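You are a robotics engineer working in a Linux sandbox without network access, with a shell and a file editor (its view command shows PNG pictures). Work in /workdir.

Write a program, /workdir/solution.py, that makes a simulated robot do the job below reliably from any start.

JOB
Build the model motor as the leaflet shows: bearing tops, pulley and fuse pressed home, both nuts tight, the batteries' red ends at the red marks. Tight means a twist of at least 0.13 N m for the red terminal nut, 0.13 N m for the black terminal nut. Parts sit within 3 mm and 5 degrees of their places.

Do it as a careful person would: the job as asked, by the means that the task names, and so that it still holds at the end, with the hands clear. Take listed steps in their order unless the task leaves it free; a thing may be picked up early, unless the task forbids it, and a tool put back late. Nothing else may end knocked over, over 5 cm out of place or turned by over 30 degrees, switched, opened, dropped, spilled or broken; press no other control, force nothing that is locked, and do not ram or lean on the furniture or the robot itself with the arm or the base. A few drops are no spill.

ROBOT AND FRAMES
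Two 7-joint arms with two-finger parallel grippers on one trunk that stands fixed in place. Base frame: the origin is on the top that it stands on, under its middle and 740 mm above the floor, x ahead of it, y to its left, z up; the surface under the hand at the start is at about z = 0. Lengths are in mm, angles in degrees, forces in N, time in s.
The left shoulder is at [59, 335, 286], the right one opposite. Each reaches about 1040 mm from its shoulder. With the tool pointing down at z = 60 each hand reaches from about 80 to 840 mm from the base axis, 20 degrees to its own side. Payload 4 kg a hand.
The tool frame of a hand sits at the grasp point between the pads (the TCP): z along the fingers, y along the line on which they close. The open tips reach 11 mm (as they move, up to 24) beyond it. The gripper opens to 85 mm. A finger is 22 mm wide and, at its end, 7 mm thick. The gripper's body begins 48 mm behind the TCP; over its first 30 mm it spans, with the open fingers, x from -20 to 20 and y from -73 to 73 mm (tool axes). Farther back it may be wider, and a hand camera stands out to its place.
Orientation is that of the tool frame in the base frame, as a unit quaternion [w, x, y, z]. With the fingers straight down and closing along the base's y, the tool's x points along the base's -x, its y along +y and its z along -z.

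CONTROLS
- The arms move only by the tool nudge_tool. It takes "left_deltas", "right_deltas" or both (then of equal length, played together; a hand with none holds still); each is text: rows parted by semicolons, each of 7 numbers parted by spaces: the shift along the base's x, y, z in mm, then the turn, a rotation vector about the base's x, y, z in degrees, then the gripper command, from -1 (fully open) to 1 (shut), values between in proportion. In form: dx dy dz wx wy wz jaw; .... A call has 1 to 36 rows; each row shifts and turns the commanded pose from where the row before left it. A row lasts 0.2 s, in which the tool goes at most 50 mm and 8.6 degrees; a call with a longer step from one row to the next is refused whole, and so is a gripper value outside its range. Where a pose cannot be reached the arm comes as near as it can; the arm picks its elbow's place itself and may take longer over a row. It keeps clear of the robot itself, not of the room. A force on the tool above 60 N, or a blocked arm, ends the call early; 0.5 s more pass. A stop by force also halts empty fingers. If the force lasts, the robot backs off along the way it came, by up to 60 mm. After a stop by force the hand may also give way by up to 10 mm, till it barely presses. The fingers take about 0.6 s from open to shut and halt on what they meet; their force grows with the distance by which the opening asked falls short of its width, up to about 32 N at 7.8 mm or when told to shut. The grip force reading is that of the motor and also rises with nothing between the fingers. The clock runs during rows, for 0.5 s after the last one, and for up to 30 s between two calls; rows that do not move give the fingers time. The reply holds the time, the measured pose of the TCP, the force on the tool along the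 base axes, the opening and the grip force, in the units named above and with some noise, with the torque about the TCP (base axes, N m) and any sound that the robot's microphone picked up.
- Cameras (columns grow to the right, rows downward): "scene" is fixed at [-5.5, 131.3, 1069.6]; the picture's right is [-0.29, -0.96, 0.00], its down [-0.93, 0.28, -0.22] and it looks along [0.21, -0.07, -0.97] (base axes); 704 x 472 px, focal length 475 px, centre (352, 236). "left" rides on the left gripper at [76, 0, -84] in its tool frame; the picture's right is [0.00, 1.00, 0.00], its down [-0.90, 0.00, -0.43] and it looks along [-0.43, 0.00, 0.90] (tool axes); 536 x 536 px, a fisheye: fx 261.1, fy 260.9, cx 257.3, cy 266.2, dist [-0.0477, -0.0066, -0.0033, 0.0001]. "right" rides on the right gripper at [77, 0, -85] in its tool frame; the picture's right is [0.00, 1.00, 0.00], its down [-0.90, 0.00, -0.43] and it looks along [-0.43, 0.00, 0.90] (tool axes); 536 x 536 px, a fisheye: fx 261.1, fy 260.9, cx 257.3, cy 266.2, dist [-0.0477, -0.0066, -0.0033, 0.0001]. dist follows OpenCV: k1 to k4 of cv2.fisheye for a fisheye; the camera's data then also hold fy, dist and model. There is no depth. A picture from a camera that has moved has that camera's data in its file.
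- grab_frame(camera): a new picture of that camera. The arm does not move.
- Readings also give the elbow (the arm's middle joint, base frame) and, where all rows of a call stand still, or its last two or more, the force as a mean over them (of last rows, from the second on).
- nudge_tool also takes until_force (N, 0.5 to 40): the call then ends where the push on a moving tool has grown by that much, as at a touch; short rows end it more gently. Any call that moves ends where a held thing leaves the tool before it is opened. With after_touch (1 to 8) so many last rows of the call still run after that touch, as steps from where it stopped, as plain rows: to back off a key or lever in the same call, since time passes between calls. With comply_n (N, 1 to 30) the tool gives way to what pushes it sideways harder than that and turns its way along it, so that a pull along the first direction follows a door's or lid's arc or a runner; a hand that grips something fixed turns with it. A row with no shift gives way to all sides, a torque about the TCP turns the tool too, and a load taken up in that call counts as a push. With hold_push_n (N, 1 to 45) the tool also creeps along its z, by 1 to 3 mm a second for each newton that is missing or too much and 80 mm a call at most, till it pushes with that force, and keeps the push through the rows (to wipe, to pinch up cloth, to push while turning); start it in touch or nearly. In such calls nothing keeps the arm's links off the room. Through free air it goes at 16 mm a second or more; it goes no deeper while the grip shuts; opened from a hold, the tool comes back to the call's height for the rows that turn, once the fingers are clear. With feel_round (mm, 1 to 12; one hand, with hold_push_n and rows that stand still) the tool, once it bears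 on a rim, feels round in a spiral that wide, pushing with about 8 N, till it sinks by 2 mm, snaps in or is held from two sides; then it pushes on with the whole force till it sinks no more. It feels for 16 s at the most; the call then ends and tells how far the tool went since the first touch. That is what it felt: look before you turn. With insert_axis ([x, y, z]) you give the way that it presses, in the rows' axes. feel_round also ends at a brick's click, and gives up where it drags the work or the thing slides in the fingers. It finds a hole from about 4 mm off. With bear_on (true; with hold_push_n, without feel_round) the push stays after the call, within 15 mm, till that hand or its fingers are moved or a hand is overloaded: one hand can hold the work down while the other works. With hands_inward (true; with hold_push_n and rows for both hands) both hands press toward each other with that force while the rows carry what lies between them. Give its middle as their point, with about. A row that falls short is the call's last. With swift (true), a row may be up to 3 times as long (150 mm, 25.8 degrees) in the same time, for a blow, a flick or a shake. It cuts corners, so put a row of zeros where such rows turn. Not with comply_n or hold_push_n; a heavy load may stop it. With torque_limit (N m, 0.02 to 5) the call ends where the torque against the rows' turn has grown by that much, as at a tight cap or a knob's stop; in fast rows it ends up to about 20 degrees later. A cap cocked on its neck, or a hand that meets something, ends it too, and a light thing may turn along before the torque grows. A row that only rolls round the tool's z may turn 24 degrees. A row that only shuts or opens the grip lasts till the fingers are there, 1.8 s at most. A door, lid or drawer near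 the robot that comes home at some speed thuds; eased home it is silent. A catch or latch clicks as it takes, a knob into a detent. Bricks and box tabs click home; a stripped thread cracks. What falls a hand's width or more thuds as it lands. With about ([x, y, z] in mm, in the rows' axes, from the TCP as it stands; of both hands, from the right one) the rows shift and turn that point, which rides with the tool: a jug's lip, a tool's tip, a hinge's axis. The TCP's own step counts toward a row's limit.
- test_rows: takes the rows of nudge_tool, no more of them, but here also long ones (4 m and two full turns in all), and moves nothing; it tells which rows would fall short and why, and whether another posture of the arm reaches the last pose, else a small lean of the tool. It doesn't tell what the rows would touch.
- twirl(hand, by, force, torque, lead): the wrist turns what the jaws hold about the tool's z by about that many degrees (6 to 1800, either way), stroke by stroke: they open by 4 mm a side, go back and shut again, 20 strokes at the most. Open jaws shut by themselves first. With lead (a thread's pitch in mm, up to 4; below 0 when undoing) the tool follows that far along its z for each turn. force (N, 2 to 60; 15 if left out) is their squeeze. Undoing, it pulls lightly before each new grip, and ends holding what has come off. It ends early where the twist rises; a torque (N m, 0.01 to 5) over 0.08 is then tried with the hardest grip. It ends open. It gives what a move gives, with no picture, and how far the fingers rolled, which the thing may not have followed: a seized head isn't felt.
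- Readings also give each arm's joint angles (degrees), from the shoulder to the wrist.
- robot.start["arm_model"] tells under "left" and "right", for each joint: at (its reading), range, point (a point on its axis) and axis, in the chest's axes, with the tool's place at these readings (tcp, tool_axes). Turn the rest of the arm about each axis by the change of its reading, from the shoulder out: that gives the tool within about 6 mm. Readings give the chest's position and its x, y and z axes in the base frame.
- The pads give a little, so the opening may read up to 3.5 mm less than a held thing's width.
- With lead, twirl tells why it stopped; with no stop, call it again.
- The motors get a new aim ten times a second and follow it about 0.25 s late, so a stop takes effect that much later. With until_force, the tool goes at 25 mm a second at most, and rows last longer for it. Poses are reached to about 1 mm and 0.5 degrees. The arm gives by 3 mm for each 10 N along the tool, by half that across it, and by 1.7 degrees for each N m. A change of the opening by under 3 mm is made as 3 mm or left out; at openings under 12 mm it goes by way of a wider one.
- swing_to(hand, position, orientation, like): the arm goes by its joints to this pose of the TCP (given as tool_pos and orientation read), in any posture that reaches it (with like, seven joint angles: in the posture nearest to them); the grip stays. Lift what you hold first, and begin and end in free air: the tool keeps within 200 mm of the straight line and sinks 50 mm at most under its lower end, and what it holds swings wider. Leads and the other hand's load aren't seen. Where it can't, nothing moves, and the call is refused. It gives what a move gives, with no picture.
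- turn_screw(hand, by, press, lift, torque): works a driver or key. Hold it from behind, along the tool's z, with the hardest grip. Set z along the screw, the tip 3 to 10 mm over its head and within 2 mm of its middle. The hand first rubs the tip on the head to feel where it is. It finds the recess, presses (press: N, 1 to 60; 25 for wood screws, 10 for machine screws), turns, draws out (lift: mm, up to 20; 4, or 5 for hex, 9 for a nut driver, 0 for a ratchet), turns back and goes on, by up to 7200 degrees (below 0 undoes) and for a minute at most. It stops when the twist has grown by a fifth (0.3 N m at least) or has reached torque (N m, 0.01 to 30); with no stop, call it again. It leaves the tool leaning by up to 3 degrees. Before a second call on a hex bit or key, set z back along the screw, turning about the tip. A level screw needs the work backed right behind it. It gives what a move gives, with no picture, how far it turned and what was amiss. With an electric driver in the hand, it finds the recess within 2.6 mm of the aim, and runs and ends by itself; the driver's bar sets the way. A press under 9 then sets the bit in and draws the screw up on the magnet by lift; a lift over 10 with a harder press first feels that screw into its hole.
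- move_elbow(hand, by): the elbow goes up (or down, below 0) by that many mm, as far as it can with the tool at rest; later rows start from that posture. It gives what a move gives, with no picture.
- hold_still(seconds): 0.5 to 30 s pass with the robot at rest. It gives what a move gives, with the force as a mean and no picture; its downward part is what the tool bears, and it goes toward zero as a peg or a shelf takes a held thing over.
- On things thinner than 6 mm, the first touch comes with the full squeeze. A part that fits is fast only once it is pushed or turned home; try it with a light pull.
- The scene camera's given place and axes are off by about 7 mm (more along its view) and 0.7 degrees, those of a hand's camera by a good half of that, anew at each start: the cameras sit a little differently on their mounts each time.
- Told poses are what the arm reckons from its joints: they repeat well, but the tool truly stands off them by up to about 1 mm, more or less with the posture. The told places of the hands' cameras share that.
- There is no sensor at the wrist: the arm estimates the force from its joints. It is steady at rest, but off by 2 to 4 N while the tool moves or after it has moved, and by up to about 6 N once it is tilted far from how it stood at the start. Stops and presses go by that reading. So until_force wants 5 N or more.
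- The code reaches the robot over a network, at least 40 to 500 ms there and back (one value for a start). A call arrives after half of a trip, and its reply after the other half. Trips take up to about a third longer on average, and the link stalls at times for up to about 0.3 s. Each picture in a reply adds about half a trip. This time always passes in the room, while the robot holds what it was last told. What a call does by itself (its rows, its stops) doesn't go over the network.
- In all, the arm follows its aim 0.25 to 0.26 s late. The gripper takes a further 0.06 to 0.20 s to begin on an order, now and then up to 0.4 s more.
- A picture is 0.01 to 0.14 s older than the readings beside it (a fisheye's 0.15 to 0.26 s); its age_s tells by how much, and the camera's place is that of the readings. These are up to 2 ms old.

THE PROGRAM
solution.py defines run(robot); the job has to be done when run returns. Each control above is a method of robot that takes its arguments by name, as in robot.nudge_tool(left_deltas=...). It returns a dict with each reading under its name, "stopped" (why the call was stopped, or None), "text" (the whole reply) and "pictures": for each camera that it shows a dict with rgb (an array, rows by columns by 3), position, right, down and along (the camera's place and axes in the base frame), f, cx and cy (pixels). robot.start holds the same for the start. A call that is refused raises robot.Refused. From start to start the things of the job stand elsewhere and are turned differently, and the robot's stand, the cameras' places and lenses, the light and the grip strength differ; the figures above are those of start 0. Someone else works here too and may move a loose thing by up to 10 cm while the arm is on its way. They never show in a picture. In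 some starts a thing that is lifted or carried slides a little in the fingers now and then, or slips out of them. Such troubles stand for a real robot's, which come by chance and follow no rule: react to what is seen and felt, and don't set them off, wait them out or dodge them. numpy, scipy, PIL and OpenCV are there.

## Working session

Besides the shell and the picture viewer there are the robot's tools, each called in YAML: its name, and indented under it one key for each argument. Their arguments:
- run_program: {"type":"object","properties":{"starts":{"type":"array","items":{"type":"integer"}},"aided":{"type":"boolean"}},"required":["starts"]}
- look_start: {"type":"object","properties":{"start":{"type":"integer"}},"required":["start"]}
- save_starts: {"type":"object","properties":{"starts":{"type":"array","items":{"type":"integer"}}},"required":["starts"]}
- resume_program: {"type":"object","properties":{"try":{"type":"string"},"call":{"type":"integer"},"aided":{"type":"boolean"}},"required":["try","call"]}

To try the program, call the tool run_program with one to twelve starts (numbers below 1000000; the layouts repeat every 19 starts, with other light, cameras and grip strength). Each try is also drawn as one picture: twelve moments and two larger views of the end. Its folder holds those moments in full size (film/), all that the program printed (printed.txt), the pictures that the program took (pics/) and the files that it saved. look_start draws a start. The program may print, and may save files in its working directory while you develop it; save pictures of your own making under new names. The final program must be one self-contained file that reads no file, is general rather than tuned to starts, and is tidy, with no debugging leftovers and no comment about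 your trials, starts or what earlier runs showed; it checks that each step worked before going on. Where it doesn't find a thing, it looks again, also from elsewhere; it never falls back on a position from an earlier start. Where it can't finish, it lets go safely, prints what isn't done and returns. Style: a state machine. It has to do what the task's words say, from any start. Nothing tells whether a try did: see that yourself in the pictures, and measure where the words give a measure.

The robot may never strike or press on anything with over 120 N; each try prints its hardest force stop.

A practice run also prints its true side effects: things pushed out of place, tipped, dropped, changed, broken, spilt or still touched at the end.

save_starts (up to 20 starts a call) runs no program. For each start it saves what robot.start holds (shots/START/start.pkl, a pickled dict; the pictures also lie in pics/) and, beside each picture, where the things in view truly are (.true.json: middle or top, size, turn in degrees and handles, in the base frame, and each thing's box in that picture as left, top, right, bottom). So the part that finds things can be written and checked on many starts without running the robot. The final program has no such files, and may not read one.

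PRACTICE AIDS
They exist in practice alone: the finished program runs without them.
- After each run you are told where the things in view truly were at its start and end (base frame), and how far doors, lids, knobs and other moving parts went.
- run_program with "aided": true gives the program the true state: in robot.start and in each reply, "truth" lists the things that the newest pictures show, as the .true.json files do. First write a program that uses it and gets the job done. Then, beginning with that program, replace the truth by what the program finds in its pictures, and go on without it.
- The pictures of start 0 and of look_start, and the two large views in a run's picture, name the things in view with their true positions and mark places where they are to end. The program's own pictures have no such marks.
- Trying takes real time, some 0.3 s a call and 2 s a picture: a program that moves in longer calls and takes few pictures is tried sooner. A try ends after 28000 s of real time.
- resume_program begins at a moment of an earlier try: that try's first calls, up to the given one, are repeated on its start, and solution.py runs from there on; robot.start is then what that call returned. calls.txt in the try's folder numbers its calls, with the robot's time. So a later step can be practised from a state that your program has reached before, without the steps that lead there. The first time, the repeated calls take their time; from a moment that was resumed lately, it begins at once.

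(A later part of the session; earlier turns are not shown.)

```bash
cd /workdir && cat src/a_geom.py src/b_kin.py src/c_shape.py src/d_view.py
```

```text
import itertools
from collections import Counter, namedtuple
from contextlib import suppress
from functools import cached_property, lru_cache

import cv2
import numpy as np
from scipy.optimize import least_squares
from scipy.spatial.distance import cdist
from scipy.spatial.transform import Rotation

# ---------------------------------------------------------------------------
# Geometry: poses are 4 x 4 matrices, lengths are in mm and angles in degrees
# ---------------------------------------------------------------------------

EX, EY, EZ = np.eye(3)


def unit(v):
    v = np.asarray(v, float)
    return v / np.maximum(np.linalg.norm(v, axis=-1, keepdims=True), 1e-12)


def turn(axis, angle):
    return Rotation.from_rotvec(unit(axis) * np.radians(angle)).as_matrix()


def pose(position=(0, 0, 0), rotation=None):
    out = np.eye(4)
    out[:3, 3] = position
    if rotation is not None:
        out[:3, :3] = rotation
    return out


def inverse(frame):
    rotation = frame[:3, :3].T
    return pose(-rotation @ frame[:3, 3], rotation)


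def apply(frame, points):
    return np.asarray(points, float) @ frame[:3, :3].T + frame[:3, 3]


def shifted(frame, by):
    return pose(frame[:3, 3] + by, frame[:3, :3])


def backed(tool, distance):
    return shifted(tool, -distance * tool[:3, 2])


def twist(vector):
    """The pose given by a shift (mm) and a rotation vector (radians)."""
    return pose(vector[:3], Rotation.from_rotvec(vector[3:]).as_matrix())


def rotvec(rotation):
    return Rotation.from_matrix(rotation).as_rotvec(degrees=True)


def gap(a, b):
    """Distance and angle between two poses."""
    return (float(np.linalg.norm(a[:3, 3] - b[:3, 3])),
            float(np.linalg.norm(rotvec(a[:3, :3] @ b[:3, :3].T))))


def axes(y, z):
    """The rotation whose z axis is z and whose y axis is nearest to y."""
    z = unit(z)
    x = unit(np.cross(y, z))
    return np.column_stack([x, np.cross(z, x), z])


def downward(yaw, lean=0.0):
    """Tool orientation: fingers down, turned by yaw, leaning away from the camera side."""
    return turn(EZ, yaw) @ turn(EY, -lean) @ np.diag([-1.0, 1.0, -1.0])


def heading(vector):
    return float(np.degrees(np.arctan2(vector[1], vector[0])))


def wrap(angle):
    return (angle + 180.0) % 360.0 - 180.0


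def between(a, b, share):
    """The pose part of the way along the straight move from a to b."""
    rotation = Rotation.from_rotvec(share * rotvec(b[:3, :3] @ a[:3, :3].T), degrees=True)
    return pose(a[:3, 3] + share * (b[:3, 3] - a[:3, 3]), rotation.as_matrix() @ a[:3, :3])


def slope(a, b=EZ):
    """The angle between two unit vectors."""
    return np.degrees(np.arccos(np.clip(np.dot(a, b), -1, 1)))


def corners(low, high):
    return np.array(list(itertools.product(*zip(low, high))), float)


# ---------------------------------------------------------------------------
# Arm kinematics
# ---------------------------------------------------------------------------

def spin(axis, angles):
    """Rotation matrices about one axis, for an array of angles in radians."""
    k = np.cross(np.eye(3), axis)
    return (np.eye(3) + np.sin(angles)[:, None, None] * k
            + (1 - np.cos(angles))[:, None, None] * (k @ k))


class Kinematics:
    """Forward and inverse kinematics of one arm, built from the robot's own arm model."""

    def __init__(self, model, chest):
        self.at = np.array(model["at"], float)
        self.limits = np.array(model["range"], float)
        self.points = apply(chest, model["point"])
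        self.axes = unit(model["axis"]) @ chest[:3, :3].T
        tool = Rotation.from_matrix(np.array(model["tool_axes"]).T).as_matrix()
        self.tool = chest @ pose(model["tcp"], tool)
        tool, points, directions = (a[0] for a in self.forward(np.zeros((1, 7))))
        self.signs = np.sign(directions[:, 1] + directions[:, 2])
        self.shoulder = np.array([*points[0, :2], points[1, 2]])
        self.upper = points[3, 2] - points[1, 2]
        self.fore = points[5, 2] - points[3, 2]
        self.hand = tool[2, 3] - points[5, 2]
        self.flange = tool[:3, :3]

    def forward(self, joints):
        """Tool poses, joint places and joint axes for rows of joint angles."""
        angles = np.radians(np.atleast_2d(joints) - self.at)
        frame = np.tile(np.eye(4), (len(angles), 1, 1))
        step = frame.copy()
        points, directions = [], []
        for i, (point, axis) in enumerate(zip(self.points, self.axes)):
            points.append(frame[:, :3, :3] @ point + frame[:, :3, 3])
            directions.append(frame[:, :3, :3] @ axis)
            step[:, :3, :3] = spin(axis, angles[:, i])
            step[:, :3, 3] = point - step[:, :3, :3] @ point
            frame = frame @ step
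        return frame @ self.tool, np.stack(points, 1), np.stack(directions, 1)

    def postures(self, tools, swivels):
        """Joint angles for tool poses, the elbow swung out of the vertical plane by swivels.

        A pose that is out of reach gives NaN."""
        tools = np.asarray(tools).reshape(-1, 4, 4)
        swivels = np.radians(np.broadcast_to(swivels, len(tools)))[:, None]
        reach = tools[:, :3, 3] - self.hand * tools[:, :3, 2] - self.shoulder
        length = np.linalg.norm(reach, axis=1, keepdims=True)
        line = reach / length
        along = (self.upper ** 2 - self.fore ** 2 + length ** 2) / (2 * length)
        height = np.sqrt(np.maximum(self.upper ** 2 - along ** 2, 1.0))
        side = unit(np.cross(line, EZ))
        up = np.cross(side, line)
        elbow = along * line + height * (np.cos(swivels) * up + np.sin(swivels) * side)
        ahead = np.where((elbow[:, :2] * line[:, :2]).sum(1) < 0, -1.0, 1.0)
        q1 = np.arctan2(ahead * elbow[:, 1], ahead * elbow[:, 0])
        q2 = np.arctan2(ahead * np.hypot(elbow[:, 0], elbow[:, 1]), elbow[:, 2])
        frame = spin(EZ, q1) @ spin(EY, q2)
        fore = np.einsum("nji,nj->ni", frame, reach - elbow)
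        q3 = np.arctan2(fore[:, 1], fore[:, 0])
        q4 = np.arctan2(np.hypot(fore[:, 0], fore[:, 1]), fore[:, 2])
        frame = frame @ spin(EZ, q3) @ spin(EY, q4)
        wrist = frame.transpose(0, 2, 1) @ tools[:, :3, :3] @ self.flange.T
        flip = np.where(wrist[:, 0, 2] < -0.5 * np.abs(wrist[:, 1, 2]), -1.0, 1.0)
        q5 = np.arctan2(flip * wrist[:, 1, 2], flip * wrist[:, 0, 2])
        q6 = flip * np.arccos(np.clip(wrist[:, 2, 2], -1, 1))
        q7 = np.arctan2(flip * wrist[:, 2, 1], -flip * wrist[:, 2, 0])
        joints = np.degrees(np.stack([q1, q2, q3, q4, q5, q6, q7], 1)) * self.signs
        joints, error = self.follow(joints, tools)
        joints[error > 0.5] = np.nan
        return joints

    def follow(self, joints, tools, rounds=3):
        """Move joints by the least amount that puts the tool at the given poses."""
        joints = np.array(joints, float).reshape(-1, 7)
        tools = np.asarray(tools).reshape(-1, 4, 4)
        for i in range(rounds + 1):
            now, points, directions = self.forward(joints)
            rotation = Rotation.from_matrix(tools[:, :3, :3] @ now[:, :3, :3].transpose(0, 2, 1))
            error = np.hstack([tools[:, :3, 3] - now[:, :3, 3], 300 * rotation.as_rotvec()])
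            if i == rounds:
                break
            lever = now[:, None, :3, 3] - points
            jacobian = np.concatenate([np.cross(directions, lever), 300 * directions], 2)
            normal = jacobian.transpose(0, 2, 1) @ jacobian + 25 * np.eye(6)
            step = (jacobian @ np.linalg.solve(normal, error[..., None]))[..., 0]
            joints += np.clip(np.degrees(step), -20, 20)
        return joints, np.linalg.norm(error, axis=1)

    def slack(self, joints):
        """How far each joint is from the nearer end of its range."""
        return np.minimum(joints - self.limits[:, 0], self.limits[:, 1] - joints)


# ---------------------------------------------------------------------------
# Solid models: unions of boxes and cylinders, with their edges and skin
# ---------------------------------------------------------------------------

def ticks(low, high, spacing):
    count = max(1, int(round((high - low) / spacing)))
    return low + (np.arange(count) + 0.5) * (high - low) / count


class Box:
    """A box between the given x, y and z bounds; its upright edges may be rounded."""

    def __init__(self, x, y, z, colour, corner=0.0):
        self.low, self.high = np.sort(np.array([x, y, z], float), axis=1).T
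        self.colour, self.corner = colour, corner

    def contains(self, points, margin=0.0):
        inside = ((points > self.low - margin) & (points < self.high + margin)).all(-1)
        if self.corner:
            out = np.maximum(self.low + self.corner - points, points - self.high + self.corner)
            inside &= np.linalg.norm(np.maximum(out[..., :2], 0), axis=-1) < self.corner + margin
        return inside

    def edges(self, spacing):
        """Rows of (point, normal of one face, normal of the other)."""
        rows, eye, ends = [], np.eye(3), (self.low, self.high)
        for a in range(2 if self.corner else 3):
            b, c = (a + 1) % 3, (a + 2) % 3
            for i, j in np.ndindex(2, 2):
                for t in ticks(self.low[a] + self.corner, self.high[a] - self.corner, spacing):
                    rows.append([eye[a] * t + eye[b] * ends[i][b] + eye[c] * ends[j][c],
                                 eye[b] * (2 * i - 1), eye[c] * (2 * j - 1)])
        if self.corner:
            middle, half = (self.low + self.high) / 2, (self.high - self.low) / 2
            for angle in ticks(0, 2 * np.pi, np.pi / 4):
                out = np.array([np.cos(angle), np.sin(angle), 0])
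                point = middle + np.sign(out) * (half - self.corner) + out * self.corner
                rows += [[point + EZ * half * side, out, EZ * side] for side in (-1, 1)]
        return rows

    def skin(self, spacing):
        """Rows of (point, normal)."""
        rows, eye = [], np.eye(3)
        for a in range(3):
            b, c = (a + 1) % 3, (a + 2) % 3
            for u in ticks(self.low[b], self.high[b], spacing):
                for v in ticks(self.low[c], self.high[c], spacing):
                    rows += [[eye[a] * end[a] + eye[b] * u + eye[c] * v, eye[a] * side]
                             for end, side in ((self.low, -1), (self.high, 1))]
        return rows


class Cylinder:
    """A cylinder along the x, y or z axis (0, 1 or 2) through a point."""

    def __init__(self, axis, span, radius, colour, through=(0, 0, 0)):
        self.axis, self.radius, self.colour = axis, radius, colour
        self.across = [(axis + 1) % 3, (axis + 2) % 3]
        self.middle = np.array(through, float)
        self.middle[axis] = np.mean(span)
        half = np.full(3, float(radius))
        half[axis] = abs(span[1] - span[0]) / 2
        self.low, self.high = self.middle - half, self.middle + half

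    def contains(self, points):
        radial = np.linalg.norm((points - self.middle)[..., self.across], axis=-1)
        along = points[..., self.axis]
        return (radial < self.radius) & (along > self.low[self.axis]) & (along < self.high[self.axis])

    def spokes(self, radius, spacing):
        angles = ticks(0, 2 * np.pi, min(spacing / radius, 0.8))
        out = np.zeros((len(angles), 3))
        out[:, self.across] = np.column_stack([np.cos(angles), np.sin(angles)])
        return out

    def faces(self):
        axis = np.eye(3)[self.axis]
        return [(self.middle + axis * (self.high - self.middle) * side, axis * side) for side in (-1, 1)]

    def edges(self, spacing):
        return [[centre + out * self.radius, out, normal]
                for centre, normal in self.faces() for out in self.spokes(self.radius, spacing)]

    def skin(self, spacing):
        axis = np.eye(3)[self.axis]
        rows = [[self.middle + axis * (t - self.middle[self.axis]) + out * self.radius, out]
                for t in ticks(self.low[self.axis], self.high[self.axis], spacing)
                for out in self.spokes(self.radius, spacing)]
        return rows + [[centre + out * radius, normal] for centre, normal in self.faces()
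                       for radius in ticks(0, self.radius, spacing)
                       for out in self.spokes(radius, spacing)]

    def flanks(self, eye, spacing):
        """Points and normals on the two lines where sight from the eye grazes the cylinder."""
        axis = np.eye(3)[self.axis]
        toward = (eye - self.middle) * (1 - axis)
        cosine = min(self.radius / max(np.linalg.norm(toward), 1e-6), 1.0)
        toward = unit(toward)
        sideways = np.cross(axis, toward) * np.sqrt(1 - cosine ** 2)
        along = ticks(self.low[self.axis], self.high[self.axis], spacing) - self.middle[self.axis]
        normals = np.repeat([cosine * toward + sideways, cosine * toward - sideways], len(along), 0)
        return self.middle + np.tile(along, 2)[:, None] * axis + self.radius * normals, normals


def walls(centre, inner, thickness, z, colour):
    """The four walls round a rectangular pocket."""
    (x, y), a, b = centre, inner[0] / 2, inner[1] / 2
    t = thickness
    return ([Box((x + s * a, x + s * (a + t)), (y - b, y + b), z, colour) for s in (-1, 1)]
            + [Box((x - a - t, x + a + t), (y + s * b, y + s * (b + t)), z, colour) for s in (-1, 1)])


def disc(centre, radius, normal, colour):
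    """A round patch on a face: a printed dot or the mouth of a hole."""
    axis = int(np.argmax(np.abs(normal)))
    return Cylinder(axis, (centre[axis], centre[axis] + 0.04 * normal[axis]), radius, colour, centre)


class Shape:
    """A union of solids, with sample points on its edges and on its skin."""

    def __init__(self, solids, spacing=2.0):
        self.solids, self.spacing = solids, spacing
        self.colours = np.array([s.colour for s in solids])
        self.bounds = np.array([[s.low, s.high] for s in solids])
        self.low, self.high = self.bounds[:, 0].min(0), self.bounds[:, 1].max(0)
        self.middle = (self.low + self.high) / 2
        self.radius = float(np.linalg.norm(self.high - self.middle))

    def owner(self, points):
        """Index of the solid that holds each point, or -1."""
        found = np.full(points.shape[:-1], -1)
        for i, solid in enumerate(self.solids):
            found[solid.contains(points)] = i
        return found

    @cached_property
    def edges(self):
        """Points where the union has a crease or changes colour, tangents, and ways out."""
        rows = [s.edges(self.spacing) for s in self.solids]
        index = np.repeat(np.arange(len(rows)), [len(r) for r in rows])
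        point, first, second = np.array(sum(rows, [])).transpose(1, 0, 2)
        a, b, c = (self.owner(point + 0.1 * side) for side in (first - second, second - first, first + second))
        convex = (a < 0) & (b < 0) & (c < 0)
        concave = (c >= 0) & ((a < 0) != (b < 0))
        seam = (c < 0) & ((a < 0) != (b < 0)) & (self.colours[np.maximum(a, b)] != self.colours[index])
< truncated lines 346-396 >
...for none)."""
        way = points - eye
        enter, face = self.entries(eye, way)
        rows, first = np.arange(len(way)), enter.argmin(1)
        enter, face = enter[rows, first], face[rows, first]
        hit = np.isfinite(enter)
        normal = -np.sign(way) * np.vstack([np.eye(3), np.zeros(3)])[face]
        for i, s in enumerate(self.solids):
            side = hit & (first == i) & (face == 3)
            if side.any():
                normal[side] = unit((eye + enter[side, None] * way[side] - s.middle) * (np.arange(3) != s.axis))
        return np.where(hit, self.colours[first], ""), normal

    def outline(self, eye):
        """The edge samples seen from the eye: points, tangents and directions across the edge."""
        point, tangent, free = ([v] for v in self.edges)
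        for s in self.solids:
            if isinstance(s, Cylinder):
                flank, normal = s.flanks(eye, self.spacing)
                point.append(flank)
                free.append(normal)
                tangent.append(np.tile(np.eye(3)[s.axis], (len(flank), 1)))
        point, free, tangent = map(np.concatenate, (point, free, tangent))
        seen = ~self.hides(eye, point + 0.1 * free)
        point, free, tangent = point[seen], free[seen], tangent[seen]
        across = unit(np.cross(tangent, point - eye))
        return point, tangent, across * np.where((across * free).sum(1) < 0, -1.0, 1.0)[:, None]


# ---------------------------------------------------------------------------
# Pictures, and fitting a shape's pose to the edges in them
# ---------------------------------------------------------------------------

SHINY = {"metal", "steel", "core", "brass", "hole"}

# Each material: boxes of hue (degrees), saturation and brightness (1 is the picture's median).
ANY = (-99, 399)
COPPER = (10, 35), (0.42, 2), (0.15, 9)
STEEL = [(ANY, (-1, 0.08), ANY), (ANY, (-1, 0.45), (-1, 0.6))]
COLOURS = {
    "red": [((-20, 14), (0.3, 2), (0.12, 9))],
    "sleeve": [((0, 22), (0.3, 2), (0.15, 9))],
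    "copper": [COPPER],
    "orange": [((17, 43), (0.3, 2), (0.55, 9))],
    "brown": [((8, 50), (0.14, 0.6), (-1, 1.05))],
    "yellow": [((38, 72), (0.24, 2), (0.6, 9))],
    "brass": [((38, 72), (0.26, 2), (0.2, 9))],
    "green": [((135, 178), (0.3, 2), (0.1, 9))],
    "blue": [((211, 240), (0.4, 2), (0.1, 9))],
    "cream": [((15, 80), (0.04, 0.33), (0.7, 9)), (ANY, (-1, 0.12), (1.2, 9))],
    "white": [(ANY, (-1, 0.08), (0.5, 9)), (ANY, (-1, 0.16), (1.3, 9))],
    "dark": [(ANY, (-1, 0.38), (-1, 0.45)), (ANY, (-1, 0.06), (-1, 0.85))],
    "table": [((190, 225), (0.06, 0.4), (0.3, 9))],
    "steel": STEEL,
    "core": STEEL + [COPPER],
}


def sample(image, pixels):
    """Bilinear look-up of an image at an array of pixel positions."""
    flat = pixels.reshape(-1, 2).astype(np.float32)
    padded = np.resize(flat, (len(flat) // 256 + 1, 256, 2))
    values = cv2.remap(image, padded, None, cv2.INTER_LINEAR, borderMode=cv2.BORDER_REPLICATE)
    values = values.reshape(-1, *image.shape[2:])[:len(flat)]
    return values.reshape(*pixels.shape[:-1], *image.shape[2:])


def camera_pose(picture):
    directions = np.column_stack([picture["right"], picture["down"], picture["along"]])
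    return pose(picture["position"], Rotation.from_matrix(directions).as_matrix())


class Lens:
    """How a camera really sits, as against what the robot tells."""

    def __init__(self):
        self.correction = np.eye(4)


class View:
    """One picture, with the camera's pose and the things that may block its sight."""

    def __init__(self, picture, lens, blockers=()):
        self.rgb = np.array(picture["rgb"], np.uint8)
        self.told, self.lens, self.blockers = camera_pose(picture), lens, blockers
        self.focal = np.array([picture["f"], picture.get("fy", picture["f"])], float)
        self.centre = np.array([picture["cx"], picture["cy"]], float)
        self.fisheye = picture.get("model") == "fisheye"
        self.maps = {}
        self.bend = np.append(np.array(picture.get("dist", np.zeros(4)), float)[::-1], 1.0)

    @property
    @lru_cache(6)
    def image(self):
        return self.rgb.astype(np.float32)

    @property
    def camera(self):
        return self.told @ self.lens.correction

    @property
    def eye(self):
        return self.camera[:3, 3]

    @cached_property
    def tones(self):
        """Hue, saturation and relative brightness of each pixel."""
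        height, width = self.rgb.shape[:2]
        grey = self.image[int(0.82 * height):int(0.93 * height), int(0.41 * width):int(0.56 * width)].mean((0, 1))
        balanced = (self.image + 3) * (grey[1] / grey) ** (0.6 * self.fisheye)
        hue, saturation, value = cv2.split(cv2.cvtColor(balanced, cv2.COLOR_RGB2HSV))
        usual = np.median(value[self.clear > 0.5])
        return np.array([(hue + 60) % 360 - 60, saturation, value / usual], np.float16)

    @cached_property
    def clear(self):
        """1 for the pixels that show the room, 0 for those that show the hand or nothing."""
        height, width = self.rgb.shape[:2]
        pixels = np.dstack(np.meshgrid(np.arange(2, width, 4), np.arange(2, height, 4))).astype(float)
        seen = self.sees(self.eye + 400 * self.rays(pixels.reshape(-1, 2))).reshape(pixels.shape[:2])
        return cv2.resize(cv2.erode(seen.astype(np.float32), np.ones((3, 3))), (width, height))

    def likeness(self, colour):
        """How much each pixel looks like a material, from 0 to 1; unseen pixels are undecided."""
        if colour not in self.maps:
            tones = self.tones.astype(np.float32)
            like = np.max([np.prod([np.clip(np.minimum(tone - low, high - tone) / softness + 0.5, 0, 1)
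                                    for tone, (low, high), softness in zip(tones, box, (8, 0.08, 0.25))], 0)
                           for box in COLOURS[colour]], 0)
            self.maps[colour] = np.uint8(255 * (like * self.clear + 0.3 * (1 - self.clear)))
        return self.maps[colour] / np.float32(255)

    @property
    def roughness(self):
        """How sharply the picture changes at each pixel: small on the bare table and tray floors."""
        level = np.log(cv2.GaussianBlur(self.image, None, 1.0) + 15)
        return np.hypot(*(cv2.Sobel(level, -1, d, 1 - d) / 8 for d in (0, 1))).max(2)

    def project(self, points):
        local = apply(inverse(self.camera), points)
        if not self.fisheye:
            return self.centre + self.focal * local[..., :2] / np.maximum(local[..., 2:], 1e-6)
        radius = np.maximum(np.hypot(local[..., :1], local[..., 1:2]), 1e-9)
        angle = np.minimum(np.arctan2(radius, local[..., 2:]), 1.5)
        return self.centre + self.focal * local[..., :2] * angle * np.polyval(self.bend, angle ** 2) / radius

    def rays(self, pixels):
        flat = (np.asarray(pixels, float) - self.centre) / self.focal
        if not self.fisheye:
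            return unit(np.concatenate([flat, np.ones_like(flat[..., :1])], -1)) @ self.camera[:3, :3].T
        bent = np.maximum(np.linalg.norm(flat, axis=-1, keepdims=True), 1e-9)
        angle = bent
        for _ in range(6):
            angle = np.minimum(bent / np.polyval(self.bend, angle ** 2), 1.5)
        return np.concatenate([flat * np.sin(angle) / bent, np.cos(angle)], -1) @ self.camera[:3, :3].T

    def at_height(self, pixels, z):
        rays = self.rays(pixels)
        return self.eye + rays * ((z - self.eye[2]) / np.minimum(rays[..., 2:], -1e-3))

    def in_picture(self, pixels, border=8):
        size = np.array(self.rgb.shape[1::-1])
        inside = ((pixels > border) & (pixels < size - 1 - border)).all(-1)
        if self.fisheye:
            inside &= np.linalg.norm(pixels - self.centre, axis=-1) < 0.49 * size[0] - border
        return inside

    def sees(self, points, others=()):
        """Which points are in the picture and not behind a blocker or one of the others."""
        seen = self.in_picture(self.project(points))
        for shape, frame, margin in [*self.blockers, *others]:
            back = inverse(frame)
            eye, local = apply(back, self.eye), apply(back, points)
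            aside = np.linalg.norm(np.cross(unit(local - eye), shape.middle - eye), axis=1)
            doubtful = seen & (aside < shape.radius + 2 * margin)
            if doubtful.any():
                seen[doubtful] = ~shape.hides(eye, local[doubtful], margin)
        return seen


def find_edges(image, pixels, normals, expected, reach):
    """Look along each normal for the nearest strong change in the expected direction of colour.

    Gives its offset in pixels and its strength."""
    steps = np.arange(-reach - 1.5, reach + 1.6, 0.5)
    along = np.column_stack([-normals[:, 1], normals[:, 0]])
    line = pixels[:, None] + steps[:, None] * normals[:, None]
    profile = sum(sample(image, line + k * along[:, None]) for k in (-1, 0, 1)) / 3
    profile = (profile * expected[:, None]).sum(2)
    rise = np.maximum(profile[:, 4:] + profile[:, 3:-1] - profile[:, 1:-3] - profile[:, :-4], 0) / 3
    before, here, after = rise[:, :-2], rise[:, 1:-1], rise[:, 2:]
    offsets = steps[3:-3]
    merit = np.where((here >= before) & (here > after), np.sqrt(here), 0) / (1 + (offsets / reach) ** 2)
    rows, best = np.arange(len(pixels)), merit.argmax(1)
    before, here, after = before[rows, best], here[rows, best], after[rows, best]
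    fine = 0.25 * (before - after) / np.minimum(before - 2 * here + after, -1e-6)
    return offsets[best] + np.clip(fine, -0.5, 0.5), np.where(merit[rows, best] > 0, here, 0)


def shade(normals, frame):
    """Rough brightness of faces that are lit from above."""
    return 0.58 + 0.42 * np.maximum(normals @ frame[2, :3], -0.3)


class Contour:
    """The edges and faces of a shape that one view should show at about a given pose."""

    def __init__(self, shape, frame, view, others=()):
        eye = apply(inverse(frame), view.eye)
        point, tangent, across = shape.outline(eye)
        keep = view.sees(apply(frame, point + 0.6 * across), others)
        self.view, self.point, self.tangent, self.across = view, point[keep], tangent[keep], across[keep]
        self.sides = [shape.cast(eye, self.point + s * self.across) for s in (-0.3, 0.3)]
        skin, normal, _ = shape.skin
        facing = (unit(eye - skin) * normal).sum(1) > 0.2
        facing[facing] = ~shape.hides(eye, (skin + 0.1 * normal)[facing])
        facing[facing] = view.sees(apply(frame, skin[facing]), others)
        self.skin, self.skin_normal, self.skin_colour = (v[facing] for v in shape.skin)

    def place(self, frame):
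        """Points in space, their pixels, the normals in the picture, and the pixels that each
        point moves along its normal for a shift along x, y and z."""
        points = apply(frame, self.point)
        pixels = self.view.project(points)
        rates = (self.view.project(points[:, None] + 0.1 * np.eye(3)) - pixels[:, None]) / 0.1
        along, across = (np.einsum("nk,nkp->np", v @ frame[:3, :3].T, rates) for v in (self.tangent, self.across))
        normals = unit(np.column_stack([-along[:, 1], along[:, 0]]))
        normals *= np.where((normals * across).sum(1) < 0, -1.0, 1.0)[:, None]
        return points, pixels, normals, np.einsum("nkp,np->nk", rates, normals)

    def contrast(self, frame, pixels, normals, reach):
        """The change of colour to be expected across each edge.

        Matt faces take the colour that the picture shows for their material, shaded by their
        slope; holes are darker; background and shiny faces are read from beside the edge."""
        image = self.view.image
        seen = sample(image, self.view.project(apply(frame, self.skin))) / shade(self.skin_normal, frame)[:, None]
        materials = {name: np.median(seen[self.skin_colour == name], axis=0)
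                     for name in set(self.skin_colour) - SHINY}
        tones = []
        for sign, (colour, normal) in zip((-1, 1), self.sides):
            tone = sample(image, pixels + sign * (1 + reach) * normals)
            for name, material in materials.items():
                tone[colour == name] = material * shade(normal[colour == name], frame)[:, None]
            tones.append(tone)
        for (colour, _), tone, other in zip(self.sides, tones, tones[::-1]):
            tone[colour == "hole"] = 0.45 * other[colour == "hole"]
        return tones[1] - tones[0]

    def measure(self, frame, pivot, reach):
        """For each edge sample: how it moves with the pose, with a spread of bright into dark and
        with a swelling of the shape; then its offset, its weight, and how plain it should be."""
        points, pixels, normals, rates = self.place(frame)
        contrast = self.contrast(frame, pixels, normals, reach)
        offsets, strength = find_edges(self.view.image, pixels, normals, unit(contrast), reach)
        expected = np.clip(np.linalg.norm(contrast, axis=1) / 30 - 0.3, 0, 1)
        jacobian = np.column_stack([rates, np.cross(points - pivot, rates),
                                    np.tanh(2 * unit(contrast).sum(1)), self.sides[1][0] == ""])
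        weights = expected * np.clip(strength / 15 - 0.15, 0, 1)
        return jacobian, offsets, weights, np.maximum(expected, 0.4 * jacobian[:, 7])


Fit = namedtuple("Fit", "frame support contours")


def fit(shape, frame, views, spread, reaches, others=(), prior=None, basis=np.eye(3)):
    """Move a shape onto the edges that the views show.

    spread holds three shifts and three turns, along and about the axes of basis, by which the
    pose may well differ from the prior; reaches are the search widths in pixels, round by round.
    support tells what share of the expected edges was found."""
    prior = frame if prior is None else prior
    contours = [c for c in (Contour(shape, frame, v, others) for v in views) if len(c.point) > 5]
    if not contours:
        return Fit(frame, 0.0, contours)
    both = np.kron(np.eye(2), basis)
    stiffness = np.diag(np.full(8, 15.0))
    stiffness[:6, :6] = both @ np.diag(np.r_[spread[:3], np.radians(spread[3:])] ** -2.0) @ both.T
    for reach in reaches:
        pivot = apply(frame, shape.middle)
        jacobian, offsets, weights, expected = map(
            np.concatenate, zip(*(c.measure(frame, pivot, reach) for c in contours)))
        home = np.r_[apply(prior, shape.middle) - pivot, np.radians(rotvec(prior[:3, :3] @ frame[:3, :3].T)), 0, 0]
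        step, misses = np.zeros(8), offsets
        for softness in (1.0, 0.6, 0.4, 0.3, 0.25, 0.25):
            weighted = jacobian.T * weights / (1 + (misses / (softness * reach)) ** 2)
            step = np.linalg.solve(weighted @ jacobian + stiffness, weighted @ offsets + stiffness @ home)
            misses = offsets - jacobian @ step
        frame = pose(pivot) @ twist(step[:6]) @ pose(-pivot) @ frame
    support = (np.minimum(2 * weights, expected) * np.exp(-misses ** 2)).sum() / (expected.sum() + 3)
    return Fit(frame, float(support), contours)
```

```bash
cd /workdir && sed -n 145,205p src/c_shape.py; cat src/e_kit.py
```

```text
        a, b, c = (self.owner(point + 0.1 * side) for side in (first - second, second - first, first + second))
        convex = (a < 0) & (b < 0) & (c < 0)
        concave = (c >= 0) & ((a < 0) != (b < 0))
        seam = (c < 0) & ((a < 0) != (b < 0)) & (self.colours[np.maximum(a, b)] != self.colours[index])
        free = (first + second) * (c < 0)[:, None] + (first - second) * ((a < 0) * 1 - (b < 0))[:, None]
        keep = convex | concave | seam
        return point[keep], np.cross(first, second)[keep], unit(free)[keep]

    @cached_property
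    def skin(self):
        """Points on the surface, their normals and their colours."""
        rows = [s.skin(1.5 * self.spacing) for s in self.solids]
        point, normal = np.array(sum(rows, [])).transpose(1, 0, 2)
        under = self.owner(point - 0.01 * normal)
        keep = (self.owner(point + 0.01 * normal) < 0) & (under >= 0)
        return point[keep], normal[keep], self.colours[under[keep]]

    @cached_property
    def cloud(self):
        return np.vstack([self.edges[0], self.skin[0]])

    def entries(self, eye, way, margin=0.0):
        """For rays eye + t * way: the t at which each enters each solid (inf if it does not),
        and the axis of the flat face that it enters by (3 for a cylinder's side)."""
        way = np.where(np.abs(way) < 1e-9, 1e-9, way)
        near, far = [], []
        for k in range(3):
            a = (self.bounds[:, 0, k] - margin - eye[k]) / way[:, k, None]
            b = (self.bounds[:, 1, k] + margin - eye[k]) / way[:, k, None]
            near.append(np.minimum(a, b))
            far.append(np.maximum(a, b))
        enter = np.maximum(np.maximum(near[0], near[1]), near[2])
        leave = np.minimum(np.minimum(far[0], far[1]), far[2])
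        face = np.where(enter == near[0], 0, np.where(enter == near[1], 1, 2))
        for i, s in enumerate(self.solids):
            if isinstance(s, Cylinder):
                start, flat = (eye - s.middle)[s.across], way[:, s.across]
                square = (flat ** 2).sum(1)
                nearest = -(flat @ start) / square
                half = np.sqrt(np.maximum(nearest ** 2 - (start @ start - (s.radius + margin) ** 2) / square, 0))
                face[nearest - half > enter[:, i], i] = 3
                enter[:, i] = np.maximum(enter[:, i], nearest - half)
                leave[:, i] = np.minimum(leave[:, i], nearest + half)
            elif s.corner:
                inside = eye + way * (enter[:, i] + 0.3 * np.minimum(leave[:, i] - enter[:, i], 0.005))[:, None]
                middle = eye + way * ((enter[:, i] + leave[:, i]) / 2)[:, None]
                leave[~(s.contains(inside, margin) | s.contains(middle, margin)), i] = -1
        return np.where((enter < leave) & (leave > 0), enter, np.inf), face

    def hides(self, eye, points, margin=0.0):
        """Which points are hidden from the eye by this shape, grown by a margin."""
        return self.entries(eye, points - eye, margin)[0].min(1) < 1

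    def cast(self, eye, points):
        """Colour and normal of the surface seen in the direction of each point ('' for none)."""
        way = points - eye
        enter, face = self.entries(eye, way)
        rows, first = np.arange(len(way)), enter.argmin(1)
        enter, face = enter[rows, first], face[rows, first]
        hit = np.isfinite(enter)
        normal = -np.sign(way) * np.vstack([np.eye(3), np.zeros(3)])[face]


# ---------------------------------------------------------------------------
# The kit: its parts, how they may lie and be held, and the steps of the leaflet
# ---------------------------------------------------------------------------

TABLE, TRAY, PLATE = 0.0, 5.0, 14.0
FLOOR = (TABLE + TRAY) / 2
AXIS_Y, AXIS_Z = 26.0, 57.7
BOTH = (-1, 1)

UPRIGHT = np.eye(3)
ON_FACE, ON_EDGE, ON_HEAD = turn(EY, 90), turn(EX, 90), turn(EX, 180)
HALF_TURNS = [UPRIGHT, turn(EZ, 180)]
FLIPS = HALF_TURNS + [turn(EX, 180), turn(EY, 180)]


class Kind:
    """A kind of part.

    grips: (closing axis, x, y, z bounds) of the places where the pads may close on it;
    rests: the ways in which it may lie; alike: turns about its middle that leave it the same;
    round_axis: the axis about which any turn leaves it the same; stands: the rests in which it
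    may be set down to be taken from above."""

    def __init__(self, name, colour, solids, grips, rests, alike=(UPRIGHT,), round_axis=None, spacing=1.2,
                 stands=(UPRIGHT,)):
        self.name, self.colour, self.shape = name, colour, Shape(solids, spacing)
        self.grips, self.rests, self.round_axis, self.stands = grips, rests, round_axis, list(stands)
        self.waist = min(min(self.shape.high - self.shape.low) / 2, 16)
        middle = pose(self.shape.middle)
        self.alike = [middle @ pose(rotation=r) @ inverse(middle) for r in alike]

    @cached_property
    def lies(self):
        """For each rest, frames turned all ways about the vertical, the coloured faces over the origin."""
        step = min(np.degrees(3 * self.shape.spacing / self.shape.radius), 10)
        anchor = self.shape.skin[0][self.shape.skin[2] == self.colour].mean(0)
        lies = []
        for rest in self.rests:
            first = self.resting(rest, (0, 0, 0))
            first = shifted(first, -apply(first, anchor) * (1, 1, 0))
            same = [gap(self.nearest(pose(rotation=turn(EZ, a)) @ first, first), first)[1] < 1 for a in (90, 180)]
            span = 1 if same[0] else 180 if same[1] else 360
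            lies.append([pose(rotation=turn(EZ, yaw)) @ first for yaw in ticks(0, span, step)])
        return lies

    def spins(self, frame):
        """The frame turned about the part's round axis, if it has one; a lying part keeps y near level."""
        if self.round_axis is None:
            return [frame]
        axis, angles = frame[:3, :3] @ self.round_axis, range(0, 360, 15)
        if abs(axis[2]) < 0.9:
            frame = self.spun(frame, np.cross(EZ, axis))
            angles = [a + b for a in (0, 180) for b in (0, 4, -4, 8, -8, 15, -15, 24, -24)]
        return [frame @ pose(rotation=turn(self.round_axis, angle)) for angle in angles]

    def variants(self, frame):
        """All frames that describe the part standing at this frame."""
        return [spin for a in self.alike for spin in self.spins(frame @ a)]

    def spun(self, frame, y):
        """The frame turned about the round axis till its y axis is nearest to y."""
        local = y @ frame[:3, :3]
        angle = np.degrees(np.arctan2(np.cross(EY, local) @ self.round_axis, local[1]))
        return frame @ pose(rotation=turn(self.round_axis, angle))

    def nearest(self, frame, goal):
        """Of all frames that describe the part standing at frame, the one most like goal."""
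        frames = [frame @ a for a in self.alike]
        if self.round_axis is not None:
            frames = [self.spun(f, goal[:3, 1]) for f in frames]
        return min(frames, key=lambda f: gap(f, goal)[1])

    def steadied(self, frame):
        """The frame with a slight lean taken out, or None if the part leans far."""
        lean = frame[2, :3]
        if self.round_axis is not None and abs(lean @ self.round_axis) < 0.7:
            upward = unit(lean - self.round_axis * (lean @ self.round_axis))
        else:
            upward = np.round(0.7 * lean)
        if not upward.any() or slope(lean, upward) > 12:
            return None
        middle = pose(self.shape.middle)
        return frame @ middle @ twist(np.r_[0, 0, 0, np.cross(upward, lean)]) @ inverse(middle)

    def foot(self, frame):
        """The height of the part's lowest point."""
        return float((self.shape.cloud @ frame[2, :3]).min() + frame[2, 3])

    def resting(self, rotation, position):
        """The frame of the part with its middle over a position and its lowest point on it."""
        drop = self.foot(pose(rotation=rotation))
        return pose(np.array(position, float) - [*(rotation @ self.shape.middle)[:2], drop], rotation)


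def yoke_side(s):
    return ([Box((-19.8, 19.8), (35.5 * s, 38.2 * s), (0, 45), "steel"),
             Box((-17.8, 17.8), (22.5 * s, 33.5 * s), (3.2, 28.5), "dark")]
            + walls((0, 28 * s), (35.6, 11), 1.7, (3.2, 37.8), "dark"))


def magnet(name, colour):
    bounds = (-17, 17), (-5, 5), (0, 30)
    return Kind(name, colour, [Box(*bounds, colour)], [(1, *bounds), (0, *bounds)],
                [UPRIGHT, ON_EDGE, ON_FACE], FLIPS)


def nut(name, colour):
    return Kind(name, colour,
                [Cylinder(2, (0, 3.2), 6, colour), Cylinder(2, (3.2, 14.4), 9.3, colour),
                 disc((0, 0, 14.4), 2.6, EZ, "hole"), disc((0, 0, 0), 2.6, -EZ, "hole")],
                [(1, (0, 0), (-9.3, 9.3), (3.2, 14.4))],
                [UPRIGHT, ON_FACE, turn(EY, 45), turn(EY, 135), ON_HEAD], round_axis=EZ, spacing=1.0,
                stands=[UPRIGHT, ON_FACE])


BASE = Kind(
    "base", "cream",
    [Box((-107.5, 107.5), (-74.5, 74.5), (0, PLATE), "cream", 8)]
    + walls((-24, AXIS_Y), (41, 78), 2.4, (PLATE, 18), "cream")
    + [wall for s in BOTH for wall in walls((62 * s, AXIS_Y), (10.8, 24.8), 2.7, (PLATE, 23), "cream")]
    + [wall for y in (62, -10) for wall in walls((32, y), (17, 17), 2.4, (PLATE, 18), "cream")]
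    + [Cylinder(2, (PLATE, 67), 2.3, "metal", (32, y, 0)) for y in (62, -10)]
    + [wall for x in (-68, -6) for wall in walls((x, -52), (52.4, 28), 2.4, (PLATE, 22.6), "dark")]
    + [Box((x - 26.2, x + 26.2), (-66, -38), (PLATE, PLATE + 0.3), "dark") for x in (-68, -6)]
    + walls((56, -52), (15.6, 4.2), 2.5, (PLATE, 21.7), "dark")
    + [disc((52, 62, PLATE), 4.8, EZ, "red"), disc((52, -10, PLATE), 4.8, EZ, "dark")],
    [], [UPRIGHT], spacing=2.5)
YOKE = Kind("yoke", "steel", [Box((-19.8, 19.8), (-35.5, 35.5), (0, 3.2), "steel")] + yoke_side(1) + yoke_side(-1),
            [(1, (-20, 20), (-38.3, 38.3), (0, 45)), (1, (-19, 19), (20.8, 38.3), (3, 38)),
             (0, (-19.8, 19.8), (21, 38), (3, 38))],
            [UPRIGHT, ON_FACE, ON_EDGE, ON_HEAD], HALF_TURNS, spacing=1.8, stands=[UPRIGHT, ON_FACE])
RED_MAGNET, BLUE_MAGNET = magnet("red magnet", "red"), magnet("blue magnet", "blue")
POST = Kind("bearing post", "blue",
            [Box((-5, 5), (-12, 12), (0, 9.2), "blue"), Box((-7, 7), (-16, 16), (9.2, 40.3), "blue")]
            + [Box((-7, 7), (3.2 * s, 16 * s), (40.3, 47), "blue") for s in BOTH]
            + [Cylinder(2, (47, 52.8), 2.1, "blue", (0, 10 * s, 0)) for s in BOTH],
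            [(axis, (-7, 7), (-16, 16), (9.2, 47)) for axis in (0, 1)],
            [UPRIGHT, ON_FACE, ON_EDGE], HALF_TURNS)
ARMATURE = Kind("armature", "copper",
                [Cylinder(0, (-47, 110), 2.8, "metal"), Cylinder(0, (-18, 18), 18.9, "core"),
                 Cylinder(0, (-22, 22), 13.5, "copper"), Cylinder(0, (22, 46.2), 3.9, "sleeve"),
                 Cylinder(0, (46.2, 66.2), 7.9, "copper"), Cylinder(0, (-28, -25), 6, "white"),
                 Cylinder(0, (73.5, 76.5), 6, "white"), Cylinder(0, (94.5, 96.5), 5, "metal")],
                [(1, (46.2, 66.2), (-7.9, 7.9), (0, 0))],
                [UPRIGHT, turn(EY, 8)], round_axis=EX, spacing=1.5)
TOP = Kind("bearing top", "white",
           [Box((-6.5, 6.5), (-16.3, 16.3), (0, 12), "white", 4.7)]
           + [disc((0, 10 * s, 6 + 6 * t), 2.25, t * EZ, "hole") for s in BOTH for t in BOTH],
           [(1, (-2, 2), (-16.3, 16.3), (0, 12)), (0, (-6.5, 6.5), (-11, 11), (0, 12))],
           [UPRIGHT, ON_FACE], FLIPS, spacing=1.0)
PULLEY = Kind("pulley", "orange",
              [Cylinder(2, (0, 3.5), 16, "orange"), Cylinder(2, (3.5, 9.7), 13, "orange"),
               Cylinder(2, (9.7, 13.2), 16, "orange"), disc((0, 0, 13.2), 3.4, EZ, "hole"),
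               disc((0, 0, 0), 3.4, -EZ, "hole")],
              [(1, (0, 0), (-16, 16), (0, 13.2))], [UPRIGHT, ON_FACE], [UPRIGHT, ON_HEAD], EZ,
              stands=[ON_FACE])
HOLDER = Kind("brush holder", "brown",
              walls((0, 0), (5.8, 5.8), 5.1, (0, 48), "brown")
              + [Box((-4, 4), (8, 19.8), (39.5, 47.3), "brass"), Box((-3, 3), (19.8, 27), (40.5, 46.6), "dark")],
              [(0, (-8, 8), (-8, 8), (0, 48)), (1, (-8, 8), (-8, 8), (0, 38))],
              [UPRIGHT, ON_FACE, ON_FACE.T, ON_EDGE, turn(EX, -65), ON_HEAD], stands=[UPRIGHT, ON_FACE])
RED_NUT, BLACK_NUT = nut("red nut", "red"), nut("black nut", "dark")
FUSE = Kind("fuse", "yellow", [Box((-9.4, 9.4), (-2.7, 2.7), (0, 12.2), "yellow"),
                     Box((-7.3, 7.3), (-1.5, 1.5), (-6.6, 0), "metal")],
            [(axis, (-9.4, 9.4), (-2.7, 2.7), (0, 12.2)) for axis in (0, 1)],
            [ON_EDGE, UPRIGHT, ON_HEAD, ON_FACE], HALF_TURNS, spacing=0.8, stands=[ON_EDGE])
BATTERY = Kind("battery", "green", [Cylinder(0, (-23.4, 11.3), 12.9, "green"), Cylinder(0, (11.3, 23.4), 12.9, "red"),
                           Cylinder(0, (23.4, 25.8), 2.5, "metal")],
               [(1, (-23, 23), (-13, 13), (0, 0))], [UPRIGHT, ON_FACE.T], round_axis=EX, spacing=1.5)

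# From the commutator's rear end to the outer face of a pulley that is home.
HUB_SPAN = 63.9

# The two stands that hold the armature in its tray, in the frame of the armature lying on them.
STANDS = Shape([Box((x - 4, x + 4), (-15, 15), (-24, 5), "dark") for x in (-36, 86)])

# seat: the part's frame on the base; depth: how far it slides in, along way; host: the step whose
# part takes it; finish: what is still to be done once it is there; drop: how far short of its
# seat it is let go.
Step = namedtuple("Step", "name kind seat depth host finish way drop", defaults=(None, None, -EZ, 0.0))

STEPS = [
    Step("yoke", YOKE, pose((-24, AXIS_Y, PLATE)), 4.0),
    Step("red magnet", RED_MAGNET, pose((-24, AXIS_Y + 28, 42.7)), 9.3, "yoke"),
    Step("blue magnet", BLUE_MAGNET, pose((-24, AXIS_Y - 28, 42.7)), 9.3, "yoke"),
    Step("rear post", POST, pose((-62, AXIS_Y, 14.3)), 9.0),
    Step("front post", POST, pose((62, AXIS_Y, 14.3)), 9.0),
    Step("armature", ARMATURE, pose((-24.2, AXIS_Y, AXIS_Z)), 6.5),
    Step("rear bearing top", TOP, pose((-62, AXIS_Y, 61.5)), 6.0, "rear post", "press"),
    Step("front bearing top", TOP, pose((62, AXIS_Y, 61.5)), 6.0, "front post", "press"),
    Step("pulley", PULLEY, pose((72.5, AXIS_Y, AXIS_Z), ON_FACE), 13.0, "armature", "pinch", -EX, 1.5),
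    Step("red side brush holder", HOLDER, pose((32, 62, PLATE), turn(EZ, 180)), 53.0),
    Step("black side brush holder", HOLDER, pose((32, -10, PLATE)), 53.0),
    Step("red nut", RED_NUT, pose((32, 62, 62)), 5.0, None, "tighten"),
    Step("black nut", BLACK_NUT, pose((32, -10, 62)), 5.0, None, "tighten"),
    Step("fuse", FUSE, pose((56, -52, 21.7)), 6.6, None, "press"),
    Step("rear battery", BATTERY, pose((-68.6, -52, 27.2)), 8.4, drop=2.0),
    Step("front battery", BATTERY, pose((-6.6, -52, 27.2)), 8.4, drop=2.0),
]
STEP = {step.name: step for step in STEPS}
```

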